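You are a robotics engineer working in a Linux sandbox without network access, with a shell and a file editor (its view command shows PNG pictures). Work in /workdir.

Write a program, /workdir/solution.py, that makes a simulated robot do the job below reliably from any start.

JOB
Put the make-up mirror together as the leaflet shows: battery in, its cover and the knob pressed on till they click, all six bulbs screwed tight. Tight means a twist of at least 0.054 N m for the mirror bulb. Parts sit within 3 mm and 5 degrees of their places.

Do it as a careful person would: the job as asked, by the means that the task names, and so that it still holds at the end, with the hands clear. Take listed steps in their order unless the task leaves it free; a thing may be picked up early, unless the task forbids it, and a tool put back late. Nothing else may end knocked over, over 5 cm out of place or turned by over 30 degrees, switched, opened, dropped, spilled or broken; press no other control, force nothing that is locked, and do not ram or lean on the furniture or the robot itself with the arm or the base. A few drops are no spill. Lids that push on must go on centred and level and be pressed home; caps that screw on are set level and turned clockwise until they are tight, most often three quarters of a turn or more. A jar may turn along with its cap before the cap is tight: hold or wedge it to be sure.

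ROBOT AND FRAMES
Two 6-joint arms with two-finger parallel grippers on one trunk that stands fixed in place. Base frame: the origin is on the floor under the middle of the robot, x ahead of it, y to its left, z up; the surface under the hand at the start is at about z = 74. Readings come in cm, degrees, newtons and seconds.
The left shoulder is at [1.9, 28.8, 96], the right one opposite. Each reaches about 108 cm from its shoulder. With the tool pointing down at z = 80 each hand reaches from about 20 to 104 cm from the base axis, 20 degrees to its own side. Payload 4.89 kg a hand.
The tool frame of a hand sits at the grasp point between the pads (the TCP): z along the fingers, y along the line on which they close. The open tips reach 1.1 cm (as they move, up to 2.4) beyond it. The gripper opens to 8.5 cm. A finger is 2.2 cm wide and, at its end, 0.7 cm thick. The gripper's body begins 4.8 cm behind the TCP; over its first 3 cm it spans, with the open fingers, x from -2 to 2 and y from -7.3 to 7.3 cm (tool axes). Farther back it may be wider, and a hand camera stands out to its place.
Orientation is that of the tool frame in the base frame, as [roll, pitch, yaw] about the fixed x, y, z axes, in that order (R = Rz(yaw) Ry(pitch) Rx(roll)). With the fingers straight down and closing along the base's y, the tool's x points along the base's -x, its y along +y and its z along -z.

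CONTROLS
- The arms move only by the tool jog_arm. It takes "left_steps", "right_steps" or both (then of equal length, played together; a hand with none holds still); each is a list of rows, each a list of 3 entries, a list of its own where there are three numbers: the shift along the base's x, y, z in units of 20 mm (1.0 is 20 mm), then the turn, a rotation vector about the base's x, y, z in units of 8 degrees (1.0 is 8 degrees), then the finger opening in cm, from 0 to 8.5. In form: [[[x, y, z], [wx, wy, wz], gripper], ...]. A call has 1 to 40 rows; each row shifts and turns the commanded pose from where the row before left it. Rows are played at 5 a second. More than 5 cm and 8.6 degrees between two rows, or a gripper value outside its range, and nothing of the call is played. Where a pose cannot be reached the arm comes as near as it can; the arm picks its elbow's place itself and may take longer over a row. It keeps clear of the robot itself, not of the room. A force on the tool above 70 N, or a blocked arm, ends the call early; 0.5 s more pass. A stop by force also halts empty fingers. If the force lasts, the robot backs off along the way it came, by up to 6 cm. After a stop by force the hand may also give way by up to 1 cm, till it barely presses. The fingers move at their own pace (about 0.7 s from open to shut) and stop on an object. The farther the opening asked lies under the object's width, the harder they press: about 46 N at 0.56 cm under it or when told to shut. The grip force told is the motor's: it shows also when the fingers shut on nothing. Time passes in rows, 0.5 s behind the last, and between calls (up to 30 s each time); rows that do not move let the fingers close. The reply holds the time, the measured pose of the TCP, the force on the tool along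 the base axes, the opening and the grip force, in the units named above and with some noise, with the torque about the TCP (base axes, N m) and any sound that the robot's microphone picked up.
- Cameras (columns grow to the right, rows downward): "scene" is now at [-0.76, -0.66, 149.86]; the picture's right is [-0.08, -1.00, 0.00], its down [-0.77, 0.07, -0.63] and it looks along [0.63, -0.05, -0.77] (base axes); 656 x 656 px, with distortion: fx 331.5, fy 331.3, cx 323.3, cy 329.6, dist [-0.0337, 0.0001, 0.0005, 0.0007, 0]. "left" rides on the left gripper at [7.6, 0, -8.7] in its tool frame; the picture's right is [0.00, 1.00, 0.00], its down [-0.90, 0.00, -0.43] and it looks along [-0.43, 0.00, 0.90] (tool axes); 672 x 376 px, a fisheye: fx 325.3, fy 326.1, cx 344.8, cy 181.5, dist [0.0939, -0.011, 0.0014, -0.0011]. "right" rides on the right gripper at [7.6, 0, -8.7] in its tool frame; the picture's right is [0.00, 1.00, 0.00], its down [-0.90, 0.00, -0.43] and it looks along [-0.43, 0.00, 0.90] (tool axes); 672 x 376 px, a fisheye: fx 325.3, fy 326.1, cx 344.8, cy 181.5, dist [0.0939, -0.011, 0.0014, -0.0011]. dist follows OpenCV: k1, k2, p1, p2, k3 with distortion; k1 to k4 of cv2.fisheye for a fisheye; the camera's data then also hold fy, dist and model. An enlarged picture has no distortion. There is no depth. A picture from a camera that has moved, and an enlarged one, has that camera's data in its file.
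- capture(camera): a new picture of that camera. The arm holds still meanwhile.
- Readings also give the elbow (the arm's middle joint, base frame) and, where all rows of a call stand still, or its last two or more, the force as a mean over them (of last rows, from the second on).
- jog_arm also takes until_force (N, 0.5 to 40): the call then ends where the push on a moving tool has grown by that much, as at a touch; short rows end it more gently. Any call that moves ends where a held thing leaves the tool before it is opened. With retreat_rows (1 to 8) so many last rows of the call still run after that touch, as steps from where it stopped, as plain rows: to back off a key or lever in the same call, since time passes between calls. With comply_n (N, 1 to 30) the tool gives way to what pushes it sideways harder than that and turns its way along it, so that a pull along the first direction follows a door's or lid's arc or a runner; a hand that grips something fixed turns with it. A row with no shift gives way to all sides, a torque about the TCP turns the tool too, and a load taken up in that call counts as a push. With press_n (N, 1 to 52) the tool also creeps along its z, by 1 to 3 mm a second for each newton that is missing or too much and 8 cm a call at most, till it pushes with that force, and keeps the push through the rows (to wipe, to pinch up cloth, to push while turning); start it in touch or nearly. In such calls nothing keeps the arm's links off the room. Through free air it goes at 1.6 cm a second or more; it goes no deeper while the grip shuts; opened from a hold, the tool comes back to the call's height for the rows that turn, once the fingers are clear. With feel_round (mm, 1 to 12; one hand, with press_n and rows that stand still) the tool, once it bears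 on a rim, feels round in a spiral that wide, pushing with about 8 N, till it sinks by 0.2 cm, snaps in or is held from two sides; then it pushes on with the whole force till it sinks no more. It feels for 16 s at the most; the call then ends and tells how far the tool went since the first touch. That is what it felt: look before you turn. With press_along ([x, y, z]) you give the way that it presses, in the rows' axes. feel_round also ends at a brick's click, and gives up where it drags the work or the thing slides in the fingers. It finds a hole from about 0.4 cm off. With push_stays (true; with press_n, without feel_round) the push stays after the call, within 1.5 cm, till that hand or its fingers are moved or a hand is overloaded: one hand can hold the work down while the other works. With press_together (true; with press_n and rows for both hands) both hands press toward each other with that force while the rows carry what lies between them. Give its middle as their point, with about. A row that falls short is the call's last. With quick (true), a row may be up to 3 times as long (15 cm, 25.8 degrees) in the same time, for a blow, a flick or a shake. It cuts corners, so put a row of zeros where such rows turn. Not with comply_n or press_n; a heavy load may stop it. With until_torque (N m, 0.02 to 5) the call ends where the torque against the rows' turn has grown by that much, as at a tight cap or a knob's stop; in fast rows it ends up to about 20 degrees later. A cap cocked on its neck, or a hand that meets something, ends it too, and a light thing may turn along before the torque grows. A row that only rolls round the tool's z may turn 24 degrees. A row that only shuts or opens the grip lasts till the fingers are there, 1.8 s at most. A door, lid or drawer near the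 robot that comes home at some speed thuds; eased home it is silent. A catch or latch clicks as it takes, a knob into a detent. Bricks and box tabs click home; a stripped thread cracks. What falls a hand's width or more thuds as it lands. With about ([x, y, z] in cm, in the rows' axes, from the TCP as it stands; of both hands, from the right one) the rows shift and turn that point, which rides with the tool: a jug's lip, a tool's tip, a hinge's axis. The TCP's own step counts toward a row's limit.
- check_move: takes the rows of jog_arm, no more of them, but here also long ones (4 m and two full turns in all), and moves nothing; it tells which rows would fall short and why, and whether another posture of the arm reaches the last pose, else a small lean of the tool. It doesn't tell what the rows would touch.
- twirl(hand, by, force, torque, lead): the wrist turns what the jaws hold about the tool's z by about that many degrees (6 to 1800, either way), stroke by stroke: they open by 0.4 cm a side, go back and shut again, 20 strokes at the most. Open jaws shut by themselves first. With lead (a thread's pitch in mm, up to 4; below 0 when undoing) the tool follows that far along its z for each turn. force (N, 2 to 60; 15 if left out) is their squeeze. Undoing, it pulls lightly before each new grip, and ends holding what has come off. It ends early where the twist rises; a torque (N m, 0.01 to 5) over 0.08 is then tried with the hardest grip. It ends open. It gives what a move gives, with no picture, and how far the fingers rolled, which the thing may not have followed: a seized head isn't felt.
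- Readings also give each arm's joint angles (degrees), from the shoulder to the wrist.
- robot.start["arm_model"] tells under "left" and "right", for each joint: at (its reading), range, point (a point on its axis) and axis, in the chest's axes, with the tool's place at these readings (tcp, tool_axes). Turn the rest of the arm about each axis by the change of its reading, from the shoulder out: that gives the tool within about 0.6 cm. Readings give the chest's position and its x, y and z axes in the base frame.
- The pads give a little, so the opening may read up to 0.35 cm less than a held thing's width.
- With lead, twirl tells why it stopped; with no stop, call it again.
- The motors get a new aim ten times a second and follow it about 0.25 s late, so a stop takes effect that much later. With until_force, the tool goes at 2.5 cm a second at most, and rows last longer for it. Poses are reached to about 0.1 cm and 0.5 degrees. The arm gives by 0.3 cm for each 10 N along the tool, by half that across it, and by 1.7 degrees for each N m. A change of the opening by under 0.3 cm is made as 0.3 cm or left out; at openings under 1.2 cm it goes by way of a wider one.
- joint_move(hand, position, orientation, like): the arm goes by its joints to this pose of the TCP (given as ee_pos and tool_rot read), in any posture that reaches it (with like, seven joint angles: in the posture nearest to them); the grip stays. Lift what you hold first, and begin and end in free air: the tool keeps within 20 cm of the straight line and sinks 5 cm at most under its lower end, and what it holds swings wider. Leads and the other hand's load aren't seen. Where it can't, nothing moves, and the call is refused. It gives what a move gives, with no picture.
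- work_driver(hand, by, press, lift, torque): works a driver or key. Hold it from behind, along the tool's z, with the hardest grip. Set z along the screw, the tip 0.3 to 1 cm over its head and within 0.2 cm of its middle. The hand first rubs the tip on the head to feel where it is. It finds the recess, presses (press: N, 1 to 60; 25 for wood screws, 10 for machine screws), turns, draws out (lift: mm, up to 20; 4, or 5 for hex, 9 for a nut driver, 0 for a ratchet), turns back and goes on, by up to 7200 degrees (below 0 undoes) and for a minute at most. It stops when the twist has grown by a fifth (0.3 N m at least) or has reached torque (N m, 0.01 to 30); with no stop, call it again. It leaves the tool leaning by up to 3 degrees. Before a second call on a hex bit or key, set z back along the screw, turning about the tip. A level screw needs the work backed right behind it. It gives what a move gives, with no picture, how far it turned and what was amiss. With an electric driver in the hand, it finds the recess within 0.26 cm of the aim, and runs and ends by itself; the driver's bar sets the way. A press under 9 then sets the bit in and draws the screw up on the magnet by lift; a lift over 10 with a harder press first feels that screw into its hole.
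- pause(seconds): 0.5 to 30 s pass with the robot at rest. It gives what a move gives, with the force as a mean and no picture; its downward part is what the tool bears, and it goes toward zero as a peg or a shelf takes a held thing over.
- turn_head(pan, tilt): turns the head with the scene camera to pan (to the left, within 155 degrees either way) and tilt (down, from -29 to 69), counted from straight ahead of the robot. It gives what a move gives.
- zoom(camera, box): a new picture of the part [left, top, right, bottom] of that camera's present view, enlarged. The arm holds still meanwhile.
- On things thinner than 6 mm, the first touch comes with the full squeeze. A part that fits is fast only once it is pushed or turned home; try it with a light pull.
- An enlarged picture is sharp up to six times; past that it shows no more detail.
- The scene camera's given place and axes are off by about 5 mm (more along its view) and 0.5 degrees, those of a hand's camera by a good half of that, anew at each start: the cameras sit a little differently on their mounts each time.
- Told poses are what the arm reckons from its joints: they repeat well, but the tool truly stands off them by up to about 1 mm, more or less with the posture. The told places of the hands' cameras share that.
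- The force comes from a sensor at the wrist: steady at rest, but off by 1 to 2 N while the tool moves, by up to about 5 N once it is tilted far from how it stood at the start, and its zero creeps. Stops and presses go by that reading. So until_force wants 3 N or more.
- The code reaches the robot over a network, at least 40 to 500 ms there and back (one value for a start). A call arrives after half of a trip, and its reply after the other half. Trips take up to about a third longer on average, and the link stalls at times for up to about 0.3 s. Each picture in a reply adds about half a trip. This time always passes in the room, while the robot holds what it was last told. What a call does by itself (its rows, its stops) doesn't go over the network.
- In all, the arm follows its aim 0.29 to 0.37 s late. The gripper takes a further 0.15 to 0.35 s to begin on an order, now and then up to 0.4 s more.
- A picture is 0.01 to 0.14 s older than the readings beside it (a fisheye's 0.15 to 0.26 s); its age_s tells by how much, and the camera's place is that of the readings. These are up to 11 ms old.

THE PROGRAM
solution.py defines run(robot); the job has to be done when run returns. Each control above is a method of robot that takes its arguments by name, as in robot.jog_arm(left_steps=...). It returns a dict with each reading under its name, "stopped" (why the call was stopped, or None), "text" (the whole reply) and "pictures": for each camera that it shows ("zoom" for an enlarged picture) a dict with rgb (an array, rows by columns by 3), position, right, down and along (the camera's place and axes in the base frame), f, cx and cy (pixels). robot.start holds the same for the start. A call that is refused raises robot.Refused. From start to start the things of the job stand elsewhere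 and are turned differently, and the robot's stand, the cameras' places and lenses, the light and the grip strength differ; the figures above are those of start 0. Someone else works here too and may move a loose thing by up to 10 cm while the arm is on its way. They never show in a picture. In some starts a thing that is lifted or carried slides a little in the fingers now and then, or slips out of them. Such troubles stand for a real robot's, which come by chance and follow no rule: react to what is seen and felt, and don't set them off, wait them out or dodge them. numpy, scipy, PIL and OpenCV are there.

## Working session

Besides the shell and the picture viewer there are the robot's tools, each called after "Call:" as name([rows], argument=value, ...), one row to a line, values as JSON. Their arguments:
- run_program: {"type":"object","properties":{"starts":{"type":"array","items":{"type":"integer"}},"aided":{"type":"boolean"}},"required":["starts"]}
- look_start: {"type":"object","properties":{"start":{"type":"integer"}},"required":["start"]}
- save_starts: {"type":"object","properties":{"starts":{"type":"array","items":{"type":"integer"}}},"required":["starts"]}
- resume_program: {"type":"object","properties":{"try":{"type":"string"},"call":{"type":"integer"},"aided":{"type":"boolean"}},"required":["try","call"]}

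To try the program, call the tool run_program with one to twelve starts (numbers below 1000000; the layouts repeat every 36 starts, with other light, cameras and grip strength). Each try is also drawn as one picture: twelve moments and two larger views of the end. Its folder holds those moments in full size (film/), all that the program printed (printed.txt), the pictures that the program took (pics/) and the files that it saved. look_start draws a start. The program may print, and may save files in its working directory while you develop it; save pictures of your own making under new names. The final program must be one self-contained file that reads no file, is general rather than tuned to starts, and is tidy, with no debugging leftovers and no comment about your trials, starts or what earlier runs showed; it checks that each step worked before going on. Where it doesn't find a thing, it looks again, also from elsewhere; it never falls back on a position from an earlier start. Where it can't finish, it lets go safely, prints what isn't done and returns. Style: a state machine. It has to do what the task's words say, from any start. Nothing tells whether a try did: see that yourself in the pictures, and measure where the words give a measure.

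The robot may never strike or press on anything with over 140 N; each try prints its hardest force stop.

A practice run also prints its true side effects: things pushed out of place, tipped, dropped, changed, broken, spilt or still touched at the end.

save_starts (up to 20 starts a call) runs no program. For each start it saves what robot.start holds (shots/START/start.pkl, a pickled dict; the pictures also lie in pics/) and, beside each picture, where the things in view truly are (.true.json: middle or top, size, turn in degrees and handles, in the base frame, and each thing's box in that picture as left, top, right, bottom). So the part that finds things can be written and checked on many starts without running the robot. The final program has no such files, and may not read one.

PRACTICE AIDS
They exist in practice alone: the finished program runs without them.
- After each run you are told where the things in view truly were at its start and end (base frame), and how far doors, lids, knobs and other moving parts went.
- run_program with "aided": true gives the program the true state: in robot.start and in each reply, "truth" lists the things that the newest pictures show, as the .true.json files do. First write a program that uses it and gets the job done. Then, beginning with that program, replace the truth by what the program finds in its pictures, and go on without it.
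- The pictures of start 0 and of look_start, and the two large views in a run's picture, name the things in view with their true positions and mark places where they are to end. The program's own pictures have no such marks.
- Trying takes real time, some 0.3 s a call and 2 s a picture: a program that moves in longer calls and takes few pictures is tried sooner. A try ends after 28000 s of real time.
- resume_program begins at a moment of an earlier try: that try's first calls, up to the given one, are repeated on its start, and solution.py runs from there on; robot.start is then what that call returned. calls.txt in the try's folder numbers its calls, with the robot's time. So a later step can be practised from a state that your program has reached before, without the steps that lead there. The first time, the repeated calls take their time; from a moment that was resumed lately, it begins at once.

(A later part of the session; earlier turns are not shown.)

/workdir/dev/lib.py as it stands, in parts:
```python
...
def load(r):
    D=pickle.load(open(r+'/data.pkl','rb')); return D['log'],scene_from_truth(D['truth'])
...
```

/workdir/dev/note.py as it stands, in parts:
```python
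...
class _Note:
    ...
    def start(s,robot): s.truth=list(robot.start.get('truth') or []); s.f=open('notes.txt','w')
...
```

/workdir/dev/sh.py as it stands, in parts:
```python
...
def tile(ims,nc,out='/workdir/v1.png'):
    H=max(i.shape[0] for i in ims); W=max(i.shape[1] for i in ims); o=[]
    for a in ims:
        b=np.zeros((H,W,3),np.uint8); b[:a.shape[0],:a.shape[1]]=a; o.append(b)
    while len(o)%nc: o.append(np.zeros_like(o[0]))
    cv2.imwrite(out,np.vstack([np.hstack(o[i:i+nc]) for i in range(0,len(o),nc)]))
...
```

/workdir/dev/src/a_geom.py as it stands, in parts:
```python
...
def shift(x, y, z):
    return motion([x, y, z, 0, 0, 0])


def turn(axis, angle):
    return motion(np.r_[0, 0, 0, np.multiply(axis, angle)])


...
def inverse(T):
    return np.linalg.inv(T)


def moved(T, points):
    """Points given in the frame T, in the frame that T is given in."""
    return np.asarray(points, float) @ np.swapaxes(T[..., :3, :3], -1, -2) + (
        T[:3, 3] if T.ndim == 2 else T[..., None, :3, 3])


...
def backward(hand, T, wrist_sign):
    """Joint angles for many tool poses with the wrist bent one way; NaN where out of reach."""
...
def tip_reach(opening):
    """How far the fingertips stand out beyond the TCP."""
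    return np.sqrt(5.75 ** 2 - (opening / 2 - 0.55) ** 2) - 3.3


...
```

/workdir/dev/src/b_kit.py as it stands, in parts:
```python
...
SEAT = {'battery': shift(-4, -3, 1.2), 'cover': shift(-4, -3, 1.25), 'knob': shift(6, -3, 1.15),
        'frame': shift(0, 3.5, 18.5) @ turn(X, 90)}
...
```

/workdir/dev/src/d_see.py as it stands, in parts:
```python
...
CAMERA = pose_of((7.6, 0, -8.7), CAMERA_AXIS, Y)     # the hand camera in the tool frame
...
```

```bash
cd /workdir && cat dev/src/d_see.py; cat dev/sh.py
```

```text
# ---------------------------------------------------------------- pictures and outlines

CAMERA_AXIS = unit([-0.43, 0, 0.903])
CAMERA = pose_of((7.6, 0, -8.7), CAMERA_AXIS, Y)     # the hand camera in the tool frame
CHANNELS = np.array([[1 / 3, 1 / 3, 1 / 3], [1.6, -1.6, 0], [0.8, 0.8, -1.6]], np.float32)


class Solid:
    """A convex piece of a thing; its silhouette and its sharp edges show in pictures."""

    def __init__(self, points, creases=False, shown=True):
        hull = ConvexHull(points)
        self.planes = np.unique(hull.equations.round(5), axis=0)
        self.centre = hull.points.mean(0)
        self.radius = np.linalg.norm(hull.points - self.centre, axis=1).max()
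        face, corner = np.nonzero((hull.neighbors > np.arange(len(hull.neighbors))[:, None]) & shown)
        self.ends = hull.points[np.stack([hull.simplices[face, (corner + k) % 3] for k in (1, 2)], 1)]
        self.normals = hull.equations[np.stack([face, hull.neighbors[face, corner]], 1), :3]
        self.sharp = ((self.normals[:, 0] * self.normals[:, 1]).sum(1) < 0.5) & creases

    def edges_seen_from(self, eye):
        facing = np.einsum('efk,ek->ef', self.normals, eye - self.ends[:, 0]) > 0
        return self.ends[(facing[:, 0] != facing[:, 1]) | (self.sharp & facing.any(1))]

    def hides(self, points, eye):
        sight = eye - points
        along = np.clip(((self.centre - points) * sight).sum(1) / (sight * sight).sum(1), 0, 1)
        hidden = np.linalg.norm(points + along[:, None] * sight - self.centre, axis=1) < self.radius
        height = points[hidden] @ self.planes[:, :3].T + self.planes[:, 3] + 0.02
        slope = sight[hidden] @ self.planes[:, :3].T
        crossing = -height / np.where(np.abs(slope) < 1e-9, 1e-9, slope)
        hidden[hidden] = (np.where(slope < -1e-9, crossing, 0).max(1, initial=0)
                          < np.where(slope >= -1e-9, crossing, 1).min(1, initial=1))
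        return hidden


class Marking:
    """A flat outline, running anticlockwise as seen from the side on which it shows."""

    def __init__(self, points):
        self.ends = np.stack([points, np.roll(points, -1, 0)], 1)
        self.normal = unit(np.cross(self.ends[:, 0], self.ends[:, 1]).sum(0))

    def edges_seen_from(self, eye):
        return self.ends if unit(eye - self.ends[0, 0]) @ self.normal > 0.15 else self.ends[:0]

    def hides(self, points, eye):
        return np.zeros(len(points), bool)


def circle(centre, radius, count=36):
    angle = np.linspace(0, 2 * np.pi, count, endpoint=False)
    return np.add(centre, radius * np.c_[np.cos(angle), np.sin(angle), 0 * angle])


def rectangle(centre, size, radius=0.0):
    corners = []
    for quarter, sign in enumerate([(1, 1), (-1, 1), (-1, -1), (1, -1)]):
        angle = (quarter + np.linspace(0, 1, 9 if radius else 1)) * np.pi / 2
        flat = np.multiply(sign, np.divide(size, 2) - radius) + radius * np.c_[np.cos(angle), np.sin(angle)]
        corners.append(np.c_[flat, 0 * angle])
    return np.add(centre, np.vstack(corners))


def slab(centre, size, heights, radius=0.0, bevel=0.0, **options):
    """An upright prism between two heights, its corners and its edges rounded."""
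    low, high = heights
    layers = [(z, bevel * (1 - np.cos(a))) for a in np.radians((0, 30, 60, 90) if bevel else (0,))
              for z in (low + bevel * (1 - np.sin(a)), high - bevel * (1 - np.sin(a)))]
    return Solid(np.vstack([rectangle((*centre, z), np.subtract(size, 2 * inset), max(radius - inset, 0))
                            for z, inset in layers]), **options)


def lathed(centre, profile, **options):
    return Solid(np.vstack([circle((*centre, z), radius) for radius, z in profile]), **options)


def ring_shape(index):
    return [lathed(RINGS[index], [(1.3, 0), (1.3, RING_HEIGHT)], creases=True),
            Marking(circle((*RINGS[index], RING_HEIGHT), 0.7))]


def socket_shape(index):
    return [lathed(SOCKETS[index], [(1.16, 0.9), (1.16, SOCKET_MOUTH - 0.08), (1.08, SOCKET_MOUTH)])]


# The edge of the opening in a part's underside.
HOLLOW = {'cover': Marking(rectangle((0, 0, -1.25), (7.17, 4.12))[::-1]),
          'knob': Marking(circle((0, 0, -0.85), 0.48)[::-1])}
SHAPE = {
    'board': [Marking(rectangle((*BOARD_MIDDLE, 0), BOARD_SIZE - 1.18))]
    + [piece for i in range(len(RINGS)) for piece in ring_shape(i)],
    'foot': [slab((0, 0), FOOT_SIZE, (-FOOT_HEIGHT, 0), 2.25, 0.1), slab((-4, -3), (6.9, 3.9), (0, 0.75)),
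             slab((0, 3.5), (5.3, 3.0), (0, 3.6)), Marking(circle((6, -3, 0.05), 0.9))],
    'frame': [slab((0, 0), (20, 23), (-0.9, 0.9), 1.2, 0.1), slab((0, -15), (3.72, 7), (-0.9, 0.9), 0.1, 0.1),
              Marking(rectangle((0, 0, 0.95), (11.2, 20.4)))]
    + [piece for i in range(len(SOCKETS)) for piece in socket_shape(i)],
    'leaflet': [Solid(moved(LEAFLET_FACE, np.vstack([rectangle((0, 14.85, z), (42.3, 29.7)) for z in (0, -0.1)])))],
    'battery': [slab((0, 0), SIZE['battery'][:2], (-1.0, 1.0), 0.22, 0.22),
                Marking(rectangle((0, 0, 0.94), np.subtract(SIZE['battery'][:2], 0.12), 0.16))],
    'cover': [slab((0, 0), SIZE['cover'][:2], (-1.25, 1.25), 0.38, 0.2),
              Marking(rectangle((0, 0, 1.195), np.subtract(SIZE['cover'][:2], 0.11), 0.32)), HOLLOW['cover']],
    'knob': [lathed((0, 0), [(1.32, -0.85), (1.32, 0.58), (1.17, 0.85)]), Marking(circle((0, 0, 0.85), 1.17)),
             HOLLOW['knob']],
    'bulb': [lathed((0, 0), [(0.95, -1.65), (1.51, -1.1), (1.7, -0.55), (1.73, 0), (1.69, 0.65), (1.54, 1.1),
                             (1.35, 1.45), (0.95, 1.8), (0.3, 2.05)]),
             lathed((0, 0), [(0.95, -BULB_COLLAR), (0.95, -1.4)]),
             lathed((0, 0), [(0.41, -BULB_TIP), (0.65, 0.24 - BULB_TIP), (0.65, -BULB_COLLAR)])],
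}


def finger_shape(opening):
    tip, pad = tip_reach(opening), opening / 2
    plate = list(product((-1.2, 1.2), (pad - 0.08, pad + 0.9), (tip + 0.1, tip - 3.9)))
    linkage = [(way * x, y, z) for way in (1, -1) for x, y, z in (
        (0.9, pad + 0.7, tip - 0.4), (0.9, pad + 1.4, tip - 0.5), (2.1, pad + 0.2, tip - 3.3),
        (2.1, pad + 2.0, tip - 2.8), (1.2, pad + 3.4, tip - 3.6), (2.1, 0.3, -6.0), (2.1, 7.0, -7.5))]
    return [Solid(np.multiply(points, (1, way, 1)), shown=False) for points in (plate, linkage) for way in (1, -1)]


def through_lens(picture, local):
    """Pixels of points given in the camera's own frame."""
    radius = np.maximum(np.hypot(local[..., 0], local[..., 1]), 1e-9)
    if picture.get('model') == 'fisheye':
        angle = np.minimum(np.arctan2(radius, local[..., 2]), 1.5)
        scale = angle * np.polyval([*picture['dist'][::-1], 1], angle ** 2) / radius
    else:
        scale = 1 / np.maximum(local[..., 2], 1e-3)
    focal = (picture['f'], picture.get('fy', picture['f']))
    return local[..., :2] * scale[..., None] * focal + (picture['cx'], picture['cy'])


class View:
    """A picture of a hand camera with all that is needed to measure in it."""

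    def __init__(self, picture, hand, tool, opening, mount_error):
        self.picture, self.hand, self.tool = picture, hand, tool
        self.rgb = picture['rgb'].astype(np.float32)
        self.told = np.eye(4)
        self.told[:3] = np.c_[picture['right'], picture['down'], picture['along'], picture['position']]
        self.fingers = [(tool, finger_shape(opening))]
        self.focal = float(picture['f'])
        self.channels = self.rgb @ CHANNELS.T
        self.fields = {}
        self.correct(mount_error)

    def correct(self, mount_error):
        self.camera = self.tool @ mount_error @ inverse(self.tool) @ self.told
        self.eye = self.camera[:3, 3]

    def project(self, points):
        return through_lens(self.picture, (np.asarray(points, float) - self.eye) @ self.camera[:3, :3])

    def holds(self, pixels, margin=3):
        return ((pixels > margin) & (pixels < np.array(self.rgb.shape[1::-1]) - 1 - margin)).all(-1)

    def sees(self, points, blockers=()):
        """Which points lie in the picture with neither the fingers nor a blocker (pose, shape) before them."""
        seen = self.holds(self.project(points))
        for pose, shape in [*self.fingers, *blockers]:
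            local, eye = moved(inverse(pose), points), moved(inverse(pose), self.eye)
            for piece in shape:
                seen[seen] = ~piece.hides(local[seen], eye)
        return seen

    def pixels_per_cm(self, point):
        return self.focal / np.linalg.norm(point - self.eye, axis=-1)

    def field(self, blur):
        """Edge directions as vectors of doubled angle, about one long on a clean edge and short on texture."""
        blur = round(max(blur, 0.7) * 2) / 2
        if blur not in self.fields:
            smooth = cv2.GaussianBlur(self.channels, (0, 0), max(0.5 * blur, 0.8))
            dx, dy = (cv2.Sobel(smooth, cv2.CV_32F, *order, scale=1 / 8) for order in ((1, 0), (0, 1)))
            tensor = np.dstack([(dx * dx - dy * dy).sum(2), 2 * (dx * dy).sum(2), (dx * dx + dy * dy).sum(2)])
            tensor = cv2.GaussianBlur(tensor, (0, 0), 0.6 * blur)
            faint = 0.07 * (smooth[..., 0] + 25) / max(blur, 1.5)
            self.fields[blur] = tensor[..., :2] / (tensor[..., 2] + faint ** 2)[..., None]
        return self.fields[blur]


def sample(image, pixels):
    """Values of an image at pixel positions given as a two-dimensional array."""
    pixels = np.clip(pixels, -100, 3000).astype(np.float32)
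    return cv2.remap(image, pixels[..., 0], pixels[..., 1], cv2.INTER_LINEAR, borderMode=cv2.BORDER_CONSTANT)


def along_edges(view, pixels, normals, blur):
    """How well the picture's edges at these pixels run across the given normals, from -1 to 1."""
    found, (nx, ny) = sample(view.field(blur), pixels), np.moveaxis(normals, -1, 0)
    return found[..., 0] * (nx * nx - ny * ny) + found[..., 1] * 2 * nx * ny


class Outline:
    """Points along the edges that a shape shows in a view, with the edges' normals in the picture."""

    def __init__(self, view, shape, pose, blockers=(), count=260):
        self.view = view
        eye = moved(inverse(pose), view.eye)
        edges = [piece.edges_seen_from(eye) for piece in shape]
        owner = np.repeat(np.arange(len(shape)), [len(e) for e in edges])
        edges = np.concatenate(edges)
        cuts = (np.linalg.norm(edges[:, 1] - edges[:, 0], axis=1) / 1.5).astype(int) + 1
        part = np.arange(cuts.sum()) - np.repeat(np.cumsum(cuts) - cuts, cuts)
        along = np.repeat((edges[:, 1] - edges[:, 0]) / cuts[:, None], cuts, 0)
        ends, owner = np.repeat(edges[:, 0], cuts, 0) + (part + 1)[:, None] * along, np.repeat(owner, cuts)
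        sight = ends - along / 2 - eye
        length = np.cumsum(np.linalg.norm(np.cross(along, sight), axis=1) / (sight * sight).sum(1)
                           * view.holds(view.project(moved(pose, ends - along / 2)), -20))
        spacing = max(length[-1] / count, 1.5 / view.focal) if len(length) else 1
        marks = np.arange(spacing / 2, length[-1], spacing) if len(length) else np.zeros(0)
        index = np.searchsorted(length, marks)
        share = (length[index] - marks) / np.diff(length, prepend=0)[index]
        points = ends[index] - share[:, None] * along[index]
        seen = view.sees(moved(pose, points), blockers)
        for number, piece in enumerate(shape):
            others = seen & (owner[index] != number)
            seen[others] = ~piece.hides(points[others], eye)
        self.points, self.owner = points[seen], owner[index][seen]
        self.pixels = view.project(moved(pose, self.points))
        tangent = unit(view.project(moved(pose, self.points + 0.01 * unit(along[index][seen]))) - self.pixels)
        self.normals = tangent[:, ::-1] * (1, -1)
        self.scale = view.pixels_per_cm(moved(pose, self.points))

    def agreement(self, poses, blur):
        """For each pose, the sum of how well the points fall on edges of the right direction."""
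        if not len(self.points):
            return np.zeros(len(poses))
        pixels = self.view.project(moved(poses, self.points))
        return along_edges(self.view, pixels, self.normals, blur * np.median(self.scale)).sum(1)

    def measure(self, reach):
        """Looks across each point for the picture's edge: how far off it lies in pixels, and how clear it is."""
        if not len(self.points):
            return np.zeros(0), np.zeros(0)
        span = max(reach * np.median(self.scale), 2.5)
        pitch = max(span / 12, 0.5)
        offsets = np.arange(-int(span / pitch) - 2, int(span / pitch) + 3) * pitch
        across = self.pixels[:, None] + offsets[:, None] * self.normals[:, None]
        tangent = self.normals[:, None, ::-1] * (1, -1) * max(pitch, 1.0)
        profile = np.mean([sample(self.view.channels, across + k * tangent) for k in (-2, -1, 0, 1, 2)], 0)
        change = np.linalg.norm(profile[:, 3:] + profile[:, 2:-1] - profile[:, 1:-2] - profile[:, :-3], axis=2)
        change /= profile[..., 0].mean(1, keepdims=True) + 25
        offsets = offsets[1:-2] + pitch / 2
        peak = (change[:, 1:-1] >= change[:, :-2]) & (change[:, 1:-1] > change[:, 2:])
        merit = np.sqrt(change[:, 1:-1]) * peak * np.exp(-0.7 * (offsets[1:-1] / span) ** 2)
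        best, row = merit.argmax(1) + 1, np.arange(len(change))
        before, top, after = (change[row, best + k] for k in (-1, 0, 1))
        fraction = np.clip(0.5 * (before - after) / np.minimum(before - 2 * top + after, -1e-6), -0.5, 0.5)
        clear = np.clip(top / (0.12 * min(pitch, 1.0)) - 0.4, 0, 1) * peak.any(1) * self.view.holds(across).all(1)
        return offsets[best] + fraction * pitch, clear


def rigid_fit(residuals, doubt, start):
    """One step of least squares on `residuals(values)`, each value tied to zero by its doubt."""
    free = np.flatnonzero(doubt > 0)
    now = residuals(start)
    slopes = np.stack([(residuals(start + 0.01 * np.eye(len(start))[i]) - now) / 0.01 for i in free], 1)
    prior = np.diag(1 / doubt[free] ** 2)
    values = start.copy()
    values[free] -= np.linalg.solve(slopes.T @ slopes + prior, slopes.T @ now + prior @ start[free])
    return values


def edge_terms(outline, reach):
    """Where the edges were found and how much each counts; stray edges count for little."""
    offset, clear = outline.measure(reach)
    tolerance = np.maximum(0.45 * reach * outline.scale, 1.2)
    weight = clear / (1 + (offset / tolerance) ** 2) ** 2
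    noise = np.maximum(0.1 * outline.scale, 2.0)
    return outline.pixels + offset[:, None] * outline.normals, np.sqrt(weight) / noise


def fit(views, shape, guess, doubt, blockers=(), about=None, search=True):
    """Fits a shape to the edges in the views, and tells which share of its outline then lies on an edge.

    `doubt` is how far the guess may be off along and about the axes of the frame `about`
    (by default the base axes at the guess); zero holds that freedom fixed.
    """
    doubt = np.array(doubt, float)
    about = shift(*guess[:3, 3]) if about is None else about
    held = inverse(about) @ guess

    def pose(values):
        return about @ motion(values) @ held

    def outlines(values, count):
        return [Outline(view, shape, pose(values), blockers, count) for view in views]

    values, spread = np.zeros(6), doubt.copy()
    rng = np.random.default_rng(0)
    for blur in doubt[:3].max() * np.array([0.4, 0.25, 0.15, 0.1]) if search else ():
        trials = np.vstack([values, values + rng.normal(size=(400, 6)) * spread])
        lines = outlines(values, 120)
        score = sum(line.agreement(pose(trials), blur) for line in lines)
        score = score / max(sum(len(line.points) for line in lines), 1)
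        score -= 0.006 * ((trials / np.maximum(doubt, 1e-9)) ** 2).sum(1)
        best = trials[np.argsort(-score)[:12]]
        values, spread = best[0], np.maximum(1.2 * best.std(0), 0.35 * spread)
    for reach in (0.3, 0.2, 0.15, 0.1, 0.1):
        lines = outlines(values, 400)
        terms = [edge_terms(line, reach) for line in lines]

        def residuals(trial):
            return np.concatenate([((line.view.project(moved(pose(trial), line.points)) - found)
                                    * line.normals).sum(1) * weight for line, (found, weight) in zip(lines, terms)])

        values = rigid_fit(residuals, doubt, values)
    lines = outlines(values, 400)
    points = sum(len(line.points) for line in lines)
    support = sum(line.agreement(pose(values)[None], 0.04)[0] for line in lines)
    return pose(values), support / (points + 10)


def best_of(fits):
    return max(fits, key=lambda found: found[1])


def mount_error(values):
    return shift(*CAMERA[:3, 3]) @ motion(values) @ shift(*-CAMERA[:3, 3])


def calibrate(views, things, blockers):
    """Finds how a hand camera sits on its mount from views of things that stand level and still."""
    def unpack(values):
        for view in views:
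            view.correct(mount_error(values[:6]))
        return [stepped(thing.pose, step) for thing, step in zip(things, values[6:].reshape(-1, 6))]

    def others(thing):
        return [(other.pose, SHAPE[other.kind]) for other in blockers if other is not thing]

    doubt = np.array([0.35, 0.35, 0.35, 0.4, 0.4, 0.4] + [1, 1, 0, 0, 0, 2] * len(things))
    values = np.zeros(len(doubt))
    unpack(values)
    pairs = list(product(views, range(len(things))))
    seen = [fit([view], SHAPE[things[i].kind], things[i].pose, (0.6, 0.6, 0.4, 0, 0, 1), others(things[i]))[0]
            for view, i in pairs]
    for reach in (0.12, 0.2, 0.12, 0.1):
        lines = [Outline(view, SHAPE[things[i].kind], pose, others(things[i]), 600)
                 for (view, i), pose in zip(pairs, seen)]
        terms = [edge_terms(line, reach) for line in lines]

        def residuals(trial):
            poses = unpack(trial)
            return np.concatenate([((view.project(moved(poses[i], line.points)) - found) * line.normals).sum(1)
                                   * weight for (view, i), line, (found, weight) in zip(pairs, lines, terms)])

        values = rigid_fit(residuals, doubt, rigid_fit(residuals, doubt, values))
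        poses = unpack(values)
        seen = [poses[i] for _, i in pairs]
    support = sum(line.agreement(pose[None], 0.04)[0] for line, pose in zip(lines, seen))
    return mount_error(values[:6]), poses, support / (sum(len(line.points) for line in lines) + 10)
import sys,pickle,cv2,numpy as np
def tile(ims,nc,out='/workdir/v1.png'):
    H=max(i.shape[0] for i in ims); W=max(i.shape[1] for i in ims); o=[]
    for a in ims:
        b=np.zeros((H,W,3),np.uint8); b[:a.shape[0],:a.shape[1]]=a; o.append(b)
    while len(o)%nc: o.append(np.zeros_like(o[0]))
    cv2.imwrite(out,np.vstack([np.hstack(o[i:i+nc]) for i in range(0,len(o),nc)]))
def small(rgb,S,label=''):
    a=np.ascontiguousarray(rgb[:,:,::-1]); k=S/max(a.shape[:2]); a=cv2.resize(a,None,fx=k,fy=k,interpolation=cv2.INTER_AREA)
    cv2.putText(a,label,(4,16),0,.5,(0,255,255),1); return a
if __name__=='__main__':
    ims=[]
    for r in sys.argv[1].split(','):
        L=pickle.load(open('runs/%s/data.pkl'%r,'rb'))['log']
        ims+=[small(p['rgb'],int(sys.argv[4]),'%d %s'%(i,p['tag'])) for i,p in enumerate(L) if eval(sys.argv[2],dict(i=i,tag=p['tag']))]
    tile(ims,int(sys.argv[3]))
```

```bash
cd /workdir && python - <<'E'
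import cv2,numpy as np,sys
sys.path.insert(0,'dev')
ims=[]
for r,ns in (('22',['336_left','340_left','346_left']),('28',['319_left','324_left','330_left','335_left','337_left','343_right','348_right','350_right','360_left','365_left','367_left','374_left'])):
    for n in ns:
        a=cv2.imread(f'runs/030_start{r}/pics/{n}.png'); a=cv2.resize(a,(504,282),interpolation=cv2.INTER_AREA); a=(255*(a/255.)**.75).astype(np.uint8); cv2.putText(a,r+' '+n,(4,16),0,.6,(0,255,255),2); ims.append(a)
cv2.imwrite('v1.png',np.vstack([np.hstack(ims[i:i+3]) for i in range(0,15,3)]))
E
```

```text
(no output)
```

View /workdir/v1.png

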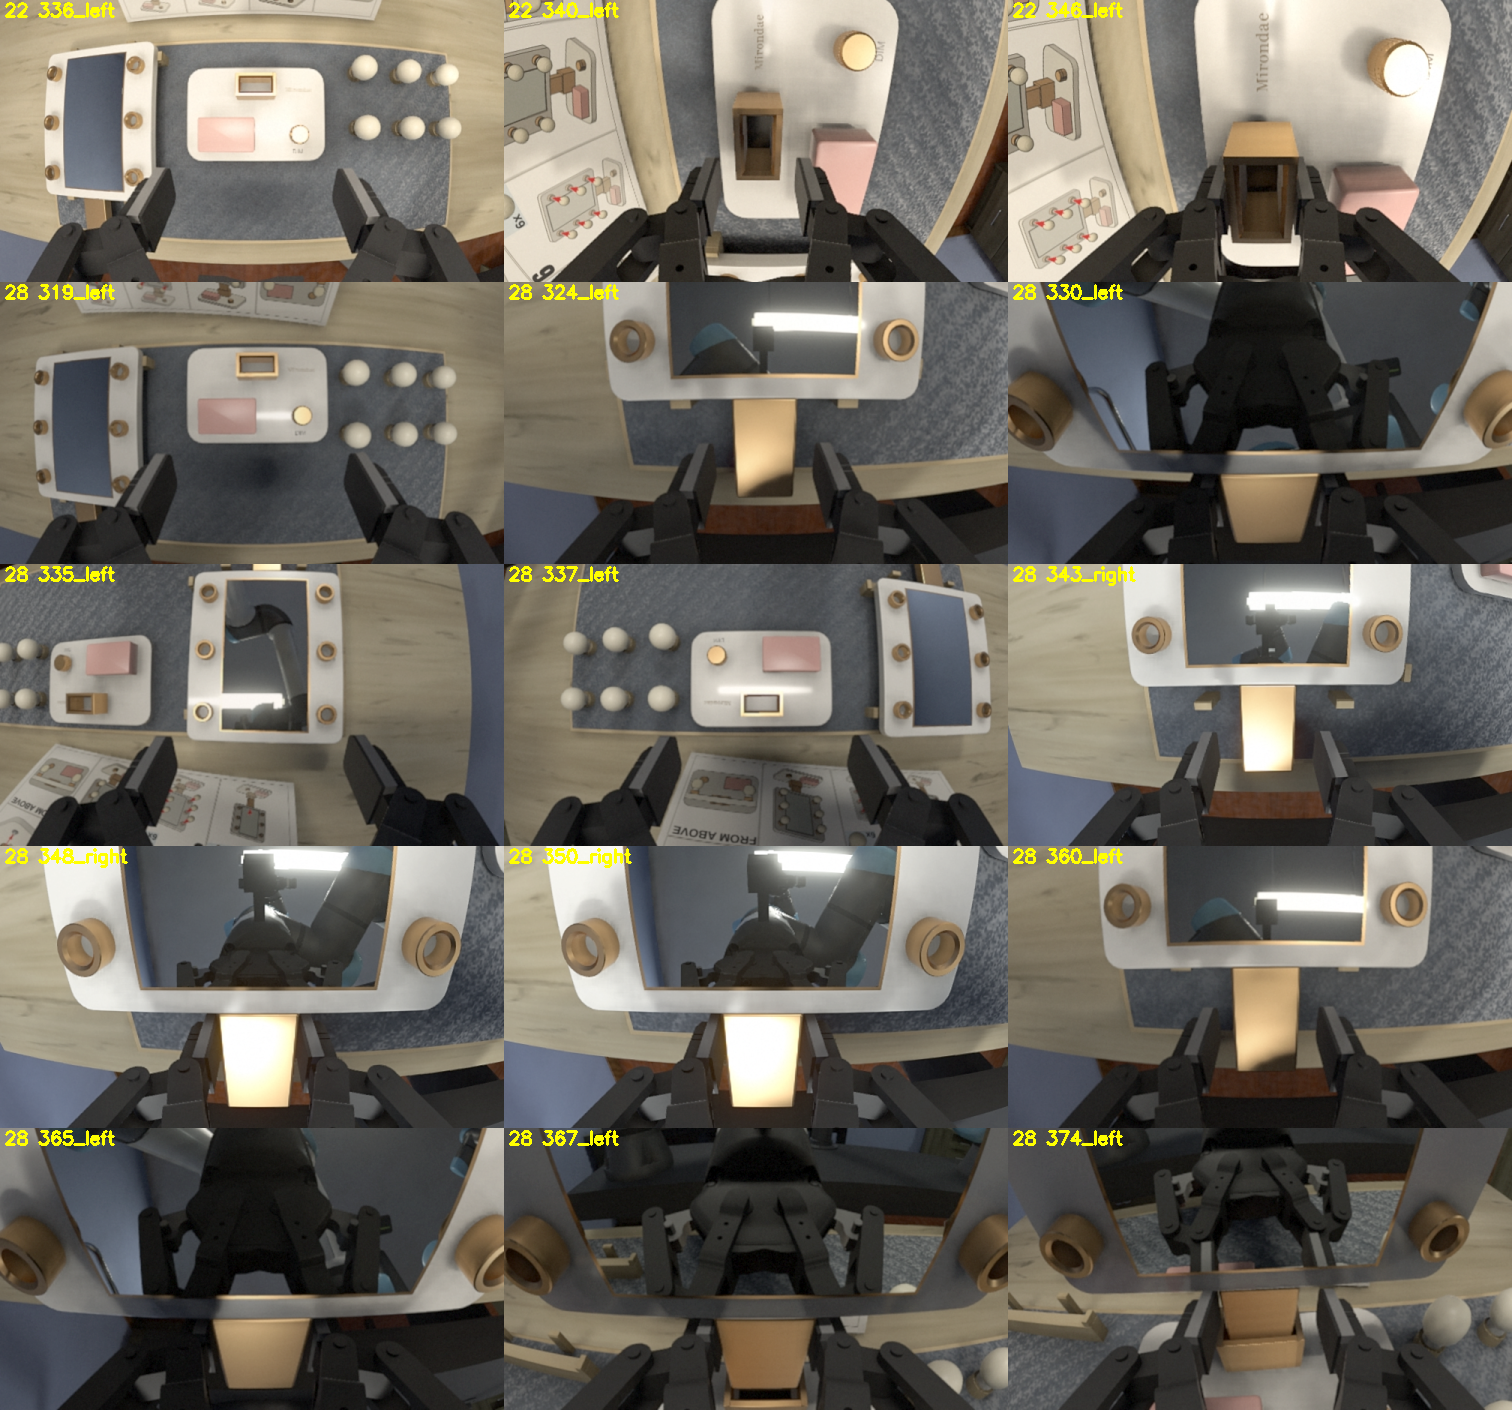

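```bash
cd /workdir && python - <<'E'
import cv2,numpy as np,sys,glob,os
fs=sorted(glob.glob('runs/030_start28/pics/*.png'),key=lambda f:int(os.path.basename(f).split('_')[0]))
fs=[f for f in fs if int(os.path.basename(f).split('_')[0])>=374][:15]
ims=[]
for f in fs:
    a=cv2.imread(f); k=300/a.shape[0]; a=cv2.resize(a,None,fx=k,fy=k,interpolation=cv2.INTER_AREA); a=(255*(a/255.)**.75).astype(np.uint8); cv2.putText(a,os.path.basename(f),(4,16),0,.6,(0,255,255),2); ims.append(a)
import sys; sys.path.insert(0,'dev'); from sh import tile
tile(ims,3)
E
sed -n 305,345p runs/030_start28/calls.txt | tr '\n' ';'; ls runs/030_start28/film
```

```text
305 846.0 s jog_arm;306 848.5 s jog_arm;307 857.5 s jog_arm;308 859.5 s jog_arm;309 859.9 s capture;310 862.6 s jog_arm;311 865.7 s jog_arm;312 868.0 s jog_arm;313 870.5 s jog_arm;314 871.0 s capture;315 880.4 s jog_arm;316 880.8 s capture;317 882.9 s jog_arm;318 886.2 s jog_arm;319 892.3 s jog_arm;320 893.9 s jog_arm;321 896.2 s jog_arm;322 899.1 s jog_arm;323 899.5 s capture;324 902.6 s jog_arm;325 911.5 s jog_arm;326 913.5 s jog_arm;327 913.9 s zoom;328 923.5 s jog_arm;329 925.2 s jog_arm;330 927.7 s jog_arm;331 928.1 s capture;332 929.0 s zoom;333 932.6 s jog_arm;334 939.6 s jog_arm;335 941.5 s jog_arm;336 942.0 s zoom;337 945.7 s jog_arm;338 948.2 s jog_arm;339 948.6 s capture;340 949.5 s zoom;341 950.8 s zoom;342 954.5 s jog_arm;343 954.9 s capture;344 955.9 s zoom;345 957.1 s zoom;00_0s.png
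01_54s.png
02_104s.png
03_225s.png
04_369s.png
05_584s.png
06_810s.png
07_1013s.png
08_1250s.png
09_1709s.png
10_2109s.png
11_2559s.png
```

View /workdir/v1.png

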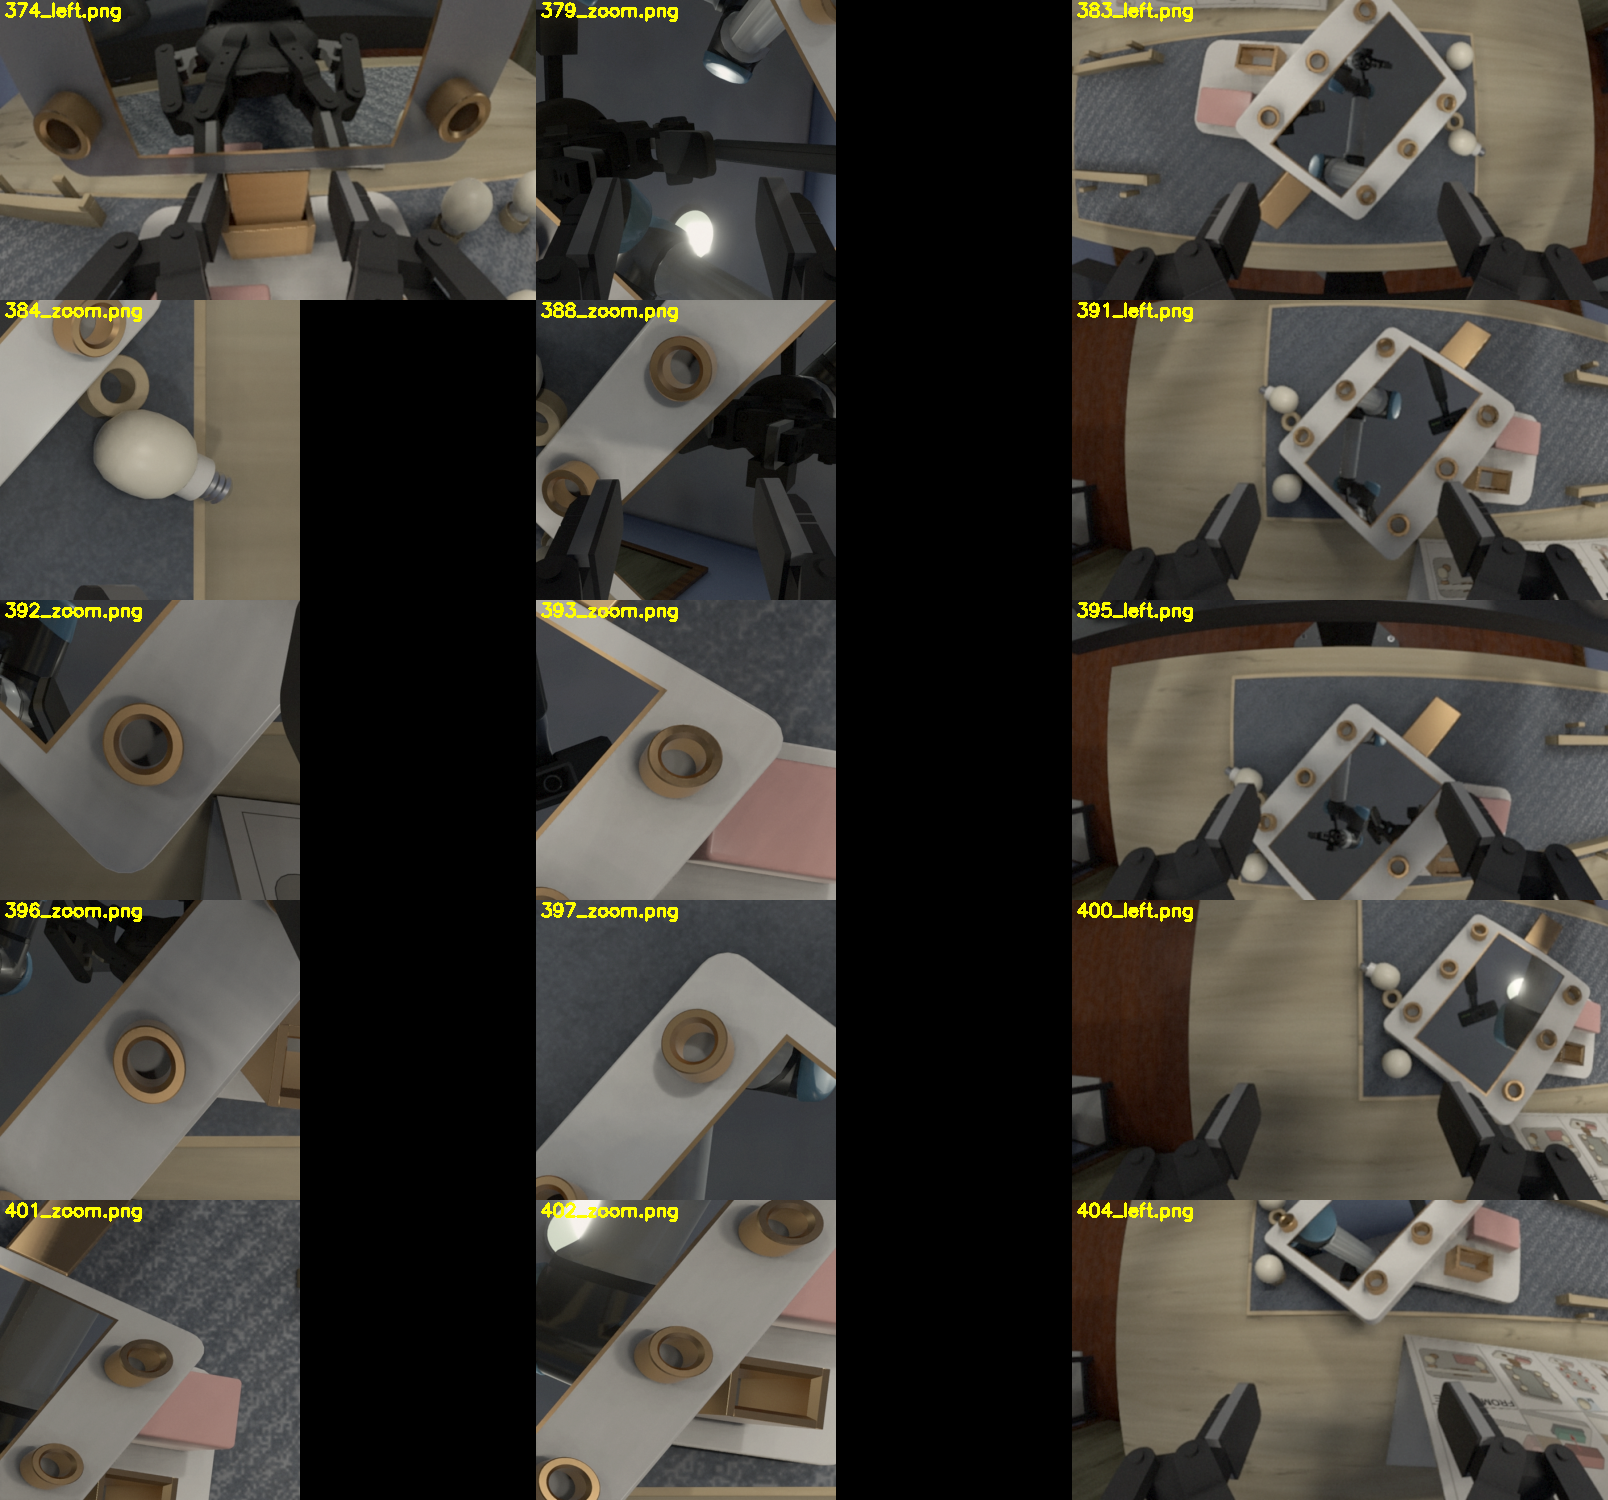

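```bash
cd /workdir && cat dev/truthscene.py; cat runs/030_start28/pics/374_left.json; echo; cat runs/030_start28/pics/379_zoom.json; echo; cat runs/030_start22/pics/346_left.json
```

```text
def scene_from_truth(T):
    sc=Scene(); by=lambda n:[t for t in T if t['name']==n]
    P=lambda t:shift(*t['centre'])@turn(Z,t['yaw'])
    fr=by('mirror frame')[0]
    board=P(fr)@shift(24.5,4.5,-3.9) if not by('mirror foot') else P(by('mirror foot')[0])@shift(0,0,-2.6)
    sc.things+=[Thing('board',board),Thing('foot',board@FOOT_ON_BOARD),Thing('frame',board@FRAME_IN_CRADLE)]
    lf=by('mirror leaflet')
    sc.things.append(Thing('leaflet',P(lf[0])@shift(0,0,-13.3) if lf else board@shift(-2,26.5,-.8)))
    for n,k in (('mirror battery','battery'),('battery cover','cover'),('dimmer knob','knob')):
        for t in by(n):
            p=P(t)
            if t['tilt']>2:
                c=(inverse(board)@p)[:3,3]; d=np.abs(c[:2]-BOARD_MIDDLE)-BOARD_SIZE/2; i=np.argmax(d); o=np.zeros(3); o[i]=np.sign(c[i]-BOARD_MIDDLE[i]); o=board[:3,:3]@o
                p=stepped(p,np.r_[0,0,0,np.cross(Z,o)*t['tilt']])
            sc.things.append(Thing(k,p))
    for t in by('mirror bulb'):
        p=P(t)@turn(X,t['tilt'])@shift(0,0,.9); th=Thing('bulb',p)
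        if t['tilt']<10: th.place=('ring',int(np.argmin([distance(sc.ring_pose(i),p) for i in range(6)])))
        sc.things.append(th)
    return sc
{"position": [41.71, 15.36, 93.08], "right": [-0.0015, -0.9992, -0.0418], "down": [-0.6515, 0.0326, -0.758], "along": [0.7586, 0.0261, -0.651], "f": 325.3, "cx": 344.8, "cy": 181.5, "fy": 326.1, "dist": [0.0939, -0.011, 0.0014, -0.0011], "model": "fisheye", "age_s": 0.173}
{"position": [44.43, -5.06, 93.42], "right": [-0.9665, -0.2568, -0.0013], "down": [-0.2335, 0.8766, 0.4206], "along": [-0.1069, 0.4069, -0.9073], "f": 850.3, "cx": 336.8, "cy": 311.9, "age_s": 0.161}
{"position": [52.96, 50.35, 90.54], "right": [-1.0, -0.0054, -0.0046], "down": [-0.0068, 0.9025, 0.4305], "along": [0.0019, 0.4305, -0.9026], "f": 325.3, "cx": 344.8, "cy": 181.5, "fy": 326.1, "dist": [0.0939, -0.011, 0.0014, -0.0011], "model": "fisheye", "age_s": 0.184}
```

```bash
cd /workdir && cat > solution.py <<'E'
def run(robot):
    print(robot.start['text'])
    for t in robot.start.get('truth') or []: print(t['name'], t['centre'], t.get('yaw'), t.get('tilt'))
    r = robot.capture(camera='scene')
    for t in r.get('truth') or []: print(t)
    print(r['text'])
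E
```

```text
(no output)
```

Call:
resume_program(try="030_start28", call=324, aided=true)

```text
start 28: the program ran to its end; ended at 903 s after 1 calls; force stops 0; side effects: vanity frame is still touched; picture: runs/031_start28/film.png
truly, at the start (base frame, cm): mirror battery middle [27.4, 2.2, 75.8], turned -168.0 degrees; mirror frame middle [40.0, 42.5, 78.7], turned -90.0 degrees; battery cover middle [27.2, -6.8, 76.0], turned 3.0 degrees; dimmer knob middle [27.0, 9.0, 75.6], turned 163.0 degrees; mirror bulb middle [36.4, -1.8, 76.5], turned 54.0 degrees; mirror bulb middle [36.2, -19.5, 75.7], turned -31.0 degrees; mirror bulb middle [28.0, -18.0, 75.7], turned -145.0 degrees; mirror bulb middle [48.1, 3.1, 76.7], turned -173.0 degrees; mirror bulb middle [53.9, -28.1, 75.7], turned -50.0 degrees; mirror bulb middle [46.7, -7.9, 76.5], turned 173.0 degrees; mirror leaflet middle [70.8, 25.3, 87.3], turned -96.0 degrees; mirror foot middle [44.5, 18.0, 77.4], turned -90.0 degrees; mirror parts board middle [40.5, 19.0, 76.0], turned -90.0 degrees
truly, at the end (base frame, cm): mirror battery middle [44.4, 20.1, 77.6], turned -87.0 degrees; mirror frame middle [50.1, 15.7, 92.2], turned -87.0 degrees; battery cover middle [44.4, 20.1, 77.7], turned 93.0 degrees; dimmer knob middle [45.0, 10.1, 77.5], turned 176.0 degrees; mirror bulb middle [51.0, -5.0, 77.8], turned 100.0 degrees; mirror bulb middle [42.5, 2.4, 77.8], turned -168.0 degrees; mirror bulb middle [42.5, -12.5, 77.8], turned -68.0 degrees; mirror bulb middle [51.0, 2.5, 77.8], turned 171.0 degrees; mirror bulb middle [51.0, -12.5, 77.8], turned 5.0 degrees; mirror bulb middle [42.5, -5.0, 77.8], turned -16.0 degrees; mirror foot middle [47.6, 16.2, 77.4],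 turned -87.0 degrees; mirror parts board middle [40.5, 19.0, 76.0], turned -90.0 degrees; mirror leaflet middle [70.8, 25.3, 87.3], turned -96.0 degrees
: [-9.99, -35.4, 134.81]
left joints allow a turn about the tool's z of: [180.0, -170.0]
chest position: [0.01, 0.0, 96.0]
chest axes: [[1.0, 0.0, -0.0002], [0.0, 1.0, -0.0002], [0.0002, 0.0002, 1.0]]
head pan, tilt: [14.7, 57.1]
mirror battery [44.4, 20.1, 77.6] -87.0 0
mirror frame [50.1, 15.8, 92.2] -87.0 92
battery cover [44.4, 20.1, 77.7] 93.0 0
dimmer knob [45.0, 10.1, 77.5] 176.0 0
mirror bulb [51.0, -5.0, 77.8] 100.0 0
mirror bulb [42.5, 2.4, 77.8] -168.0 0
mirror bulb [42.5, -12.5, 77.8] -68.0 0
mirror bulb [51.0, 2.5, 77.8] 171.0 0
mirror bulb [51.0, -12.5, 77.8] 5.0 0
mirror bulb [42.5, -5.0, 77.8] -16.0 0
mirror foot [47.6, 16.2, 77.4] -87.0 0
mirror parts board [40.5, 19.0, 76.0] -90.0 0
mirror leaflet [70.8, 25.3, 87.3] -96.0 0
{'name': 'mirror battery', 'centre': [44.4, 20.1, 77.6], 'size': [6.2, 3.2, 2.0], 'yaw': -87.0, 'tilt': 0, 'foot_top_z': [76.6, 78.6]}
{'name': 'mirror frame', 'centre': [50.1, 15.7, 92.2], 'size': [20.0, 30.0, 3.0], 'yaw': -87.0, 'tilt': 92, 'foot_top_z': [76.7, 107.6]}
{'name': 'battery cover', 'centre': [44.4, 20.1, 77.7], 'size': [7.7, 4.7, 2.5], 'yaw': 93.0, 'tilt': 0, 'foot_top_z': [76.4, 78.9]}
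{'name': 'dimmer knob', 'centre': [45.0, 10.1, 77.5], 'size': [2.6, 2.6, 1.7], 'yaw': 176.0, 'tilt': 0, 'foot_top_z': [76.6, 78.3]}
{'name': 'mirror bulb', 'centre': [51.0, -5.0, 77.8], 'size': [3.4, 3.4, 5.5], 'yaw': 100.0, 'tilt': 0, 'foot_top_z': [75.0, 80.5]}
{'name': 'mirror bulb', 'centre': [42.5, 2.4, 77.8], 'size': [3.4, 3.4, 5.5], 'yaw': -168.0, 'tilt': 0, 'foot_top_z': [75.0, 80.5]}
{'name': 'mirror bulb', 'centre': [42.5, -12.5, 77.8], 'size': [3.4, 3.4, 5.5], 'yaw': -68.0, 'tilt': 0, 'foot_top_z': [75.0, 80.5]}
{'name': 'mirror bulb', 'centre': [51.0, 2.5, 77.8], 'size': [3.4, 3.4, 5.5], 'yaw': 171.0, 'tilt': 0, 'foot_top_z': [75.0, 80.5]}
{'name': 'mirror bulb', 'centre': [51.0, -12.5, 77.8], 'size': [3.4, 3.4, 5.5], 'yaw': 5.0, 'tilt': 0, 'foot_top_z': [75.0, 80.5]}
{'name': 'mirror bulb', 'centre': [42.5, -5.0, 77.8], 'size': [3.4, 3.4, 5.5], 'yaw': -16.0, 'tilt': 0, 'foot_top_z': [75.0, 80.5]}
{'name': 'mirror foot', 'centre': [47.6, 16.2, 77.4], 'size': [20.0, 13.5, 5.2], 'yaw': -87.0, 'tilt': 0, 'foot_top_z': [74.8, 80.0]}
{'name': 'mirror parts board', 'centre': [40.5, 19.0, 76.0], 'size': [72.0, 32.0, 4.0], 'yaw': -90.0, 'tilt': 0, 'foot_top_z': [74.0, 78.0]}
{'name': 'mirror leaflet', 'centre': [70.8, 25.3, 87.3], 'size': [42.0, 19.3, 26.5], 'yaw': -96.0, 'tilt': 0, 'foot_top_z': [74.0, 100.5]}
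taken
```

```bash
cd /workdir && head -22 runs/031_start28/printed.txt | cut -c1-200; cat > dev/t28.py <<'E'
exec(open('/workdir/dev/lib.py').read())
import json
def tool_of(f):
    p=json.load(open(f)); T=np.eye(4); T[:3]=np.c_[p['right'],p['down'],p['along'],p['position']]
    U,_,V=np.linalg.svd(T[:3,:3]); T[:3,:3]=U@V
    return T@inverse(CAMERA)
for n in ('360','365','367','374'):
    T=tool_of(f'runs/030_start28/pics/{n}_left.json'); print(n,T[:3,3],T[:3,2],backward('left',T,1.0),backward('left',T,-1.0))
foot=shift(47.6,16.2,76.4)@turn(Z,-87); fr=foot@SEAT['frame']
print('tool in frame',(inverse(fr)@T)[:3,3],(inverse(fr)@T)[:3,2])
for x in (-1.1,1.1): print(moved(inverse(fr)@T,(x,2.55,tip_reach(5.1))))
E
python dev/t28.py
```

```text
clock: 902.6
left_ee_pos: [48.02, 15.86, 83.55]
left_tool_rot: [-170.7, -74.5, -8.9]
left_ft_force: [3.2, 2.5, -9.6]
left_mean force: [3.47, 2.12, -9.56]
left_wrist_torque: [-0.28, 0.48, 0.06]
left_opening: 4.53
left_gripper_force: 1.5
left_joint angles: [30.3, 22.7, 0.0, 133.1, 48.1, -119.9, 6.4]
left_elbow: [19.79, 33.09, 135.2]
right_ee_pos: [37.33, -39.14, 132.57]
right_tool_rot: [-178.0, 5.7, 180.0]
right_ft_force: [0.4, 0.4, -0.6]
right_mean force: [0.31, 0.35, -0.54]
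right_wrist_torque: [-0.06, 0.03, -0.01]
right_opening: 5.15
right_gripper_force: 0.0
right_joint angles: [-20.1, -24.0, 0.0, 82.0, 63.9, 89.9, -20.1]
right_elbow: [-9.99, -35.4, 134.81]
left joints allow a turn about the tool's z of: [180.0, -170.0]
chest position: [0.01, 0.0, 96.0]
chest axes: [[1.0, 0.0, -0.0002], [0.0, 1.0, -0.0002], [0.0002, 0.0002, 1.0]]
360 [29.2  42.28 83.7 ] [ 0.14  0.   -0.99] [[-43.12 -42.01 164.3  128.21  84.65 137.49]] [[-43.12  -1.2  140.67 -34.62 -84.65 -42.51]]
365 [30.11 42.43 81.64] [-0.3  -0.01 -0.95] [[-26.33  -7.73 149.16 125.6   97.34 155.16]] [[-26.33  23.34 124.05 -48.45 -97.34 -24.84]]
367 [51.47 16.03 86.49] [ 0.97  0.   -0.26] [[  26.6    52.32  135.12  260.9   115.84 -172.49]] [[  26.6    19.66  129.74   42.86 -115.84    7.51]]
374 [48.11 15.75 83.47] [ 0.97  0.01 -0.26] [[  30.29   58.4   135.86  266.72  119.67 -173.59]] [[  30.29   22.95  132.97   48.38 -119.67    6.41]]
tool in frame [  0.47 -11.43   3.01] [ 0.04 -0.26 -0.96]
[  3.04 -13.14   1.42]
[  3.16 -11.02   0.85]
```

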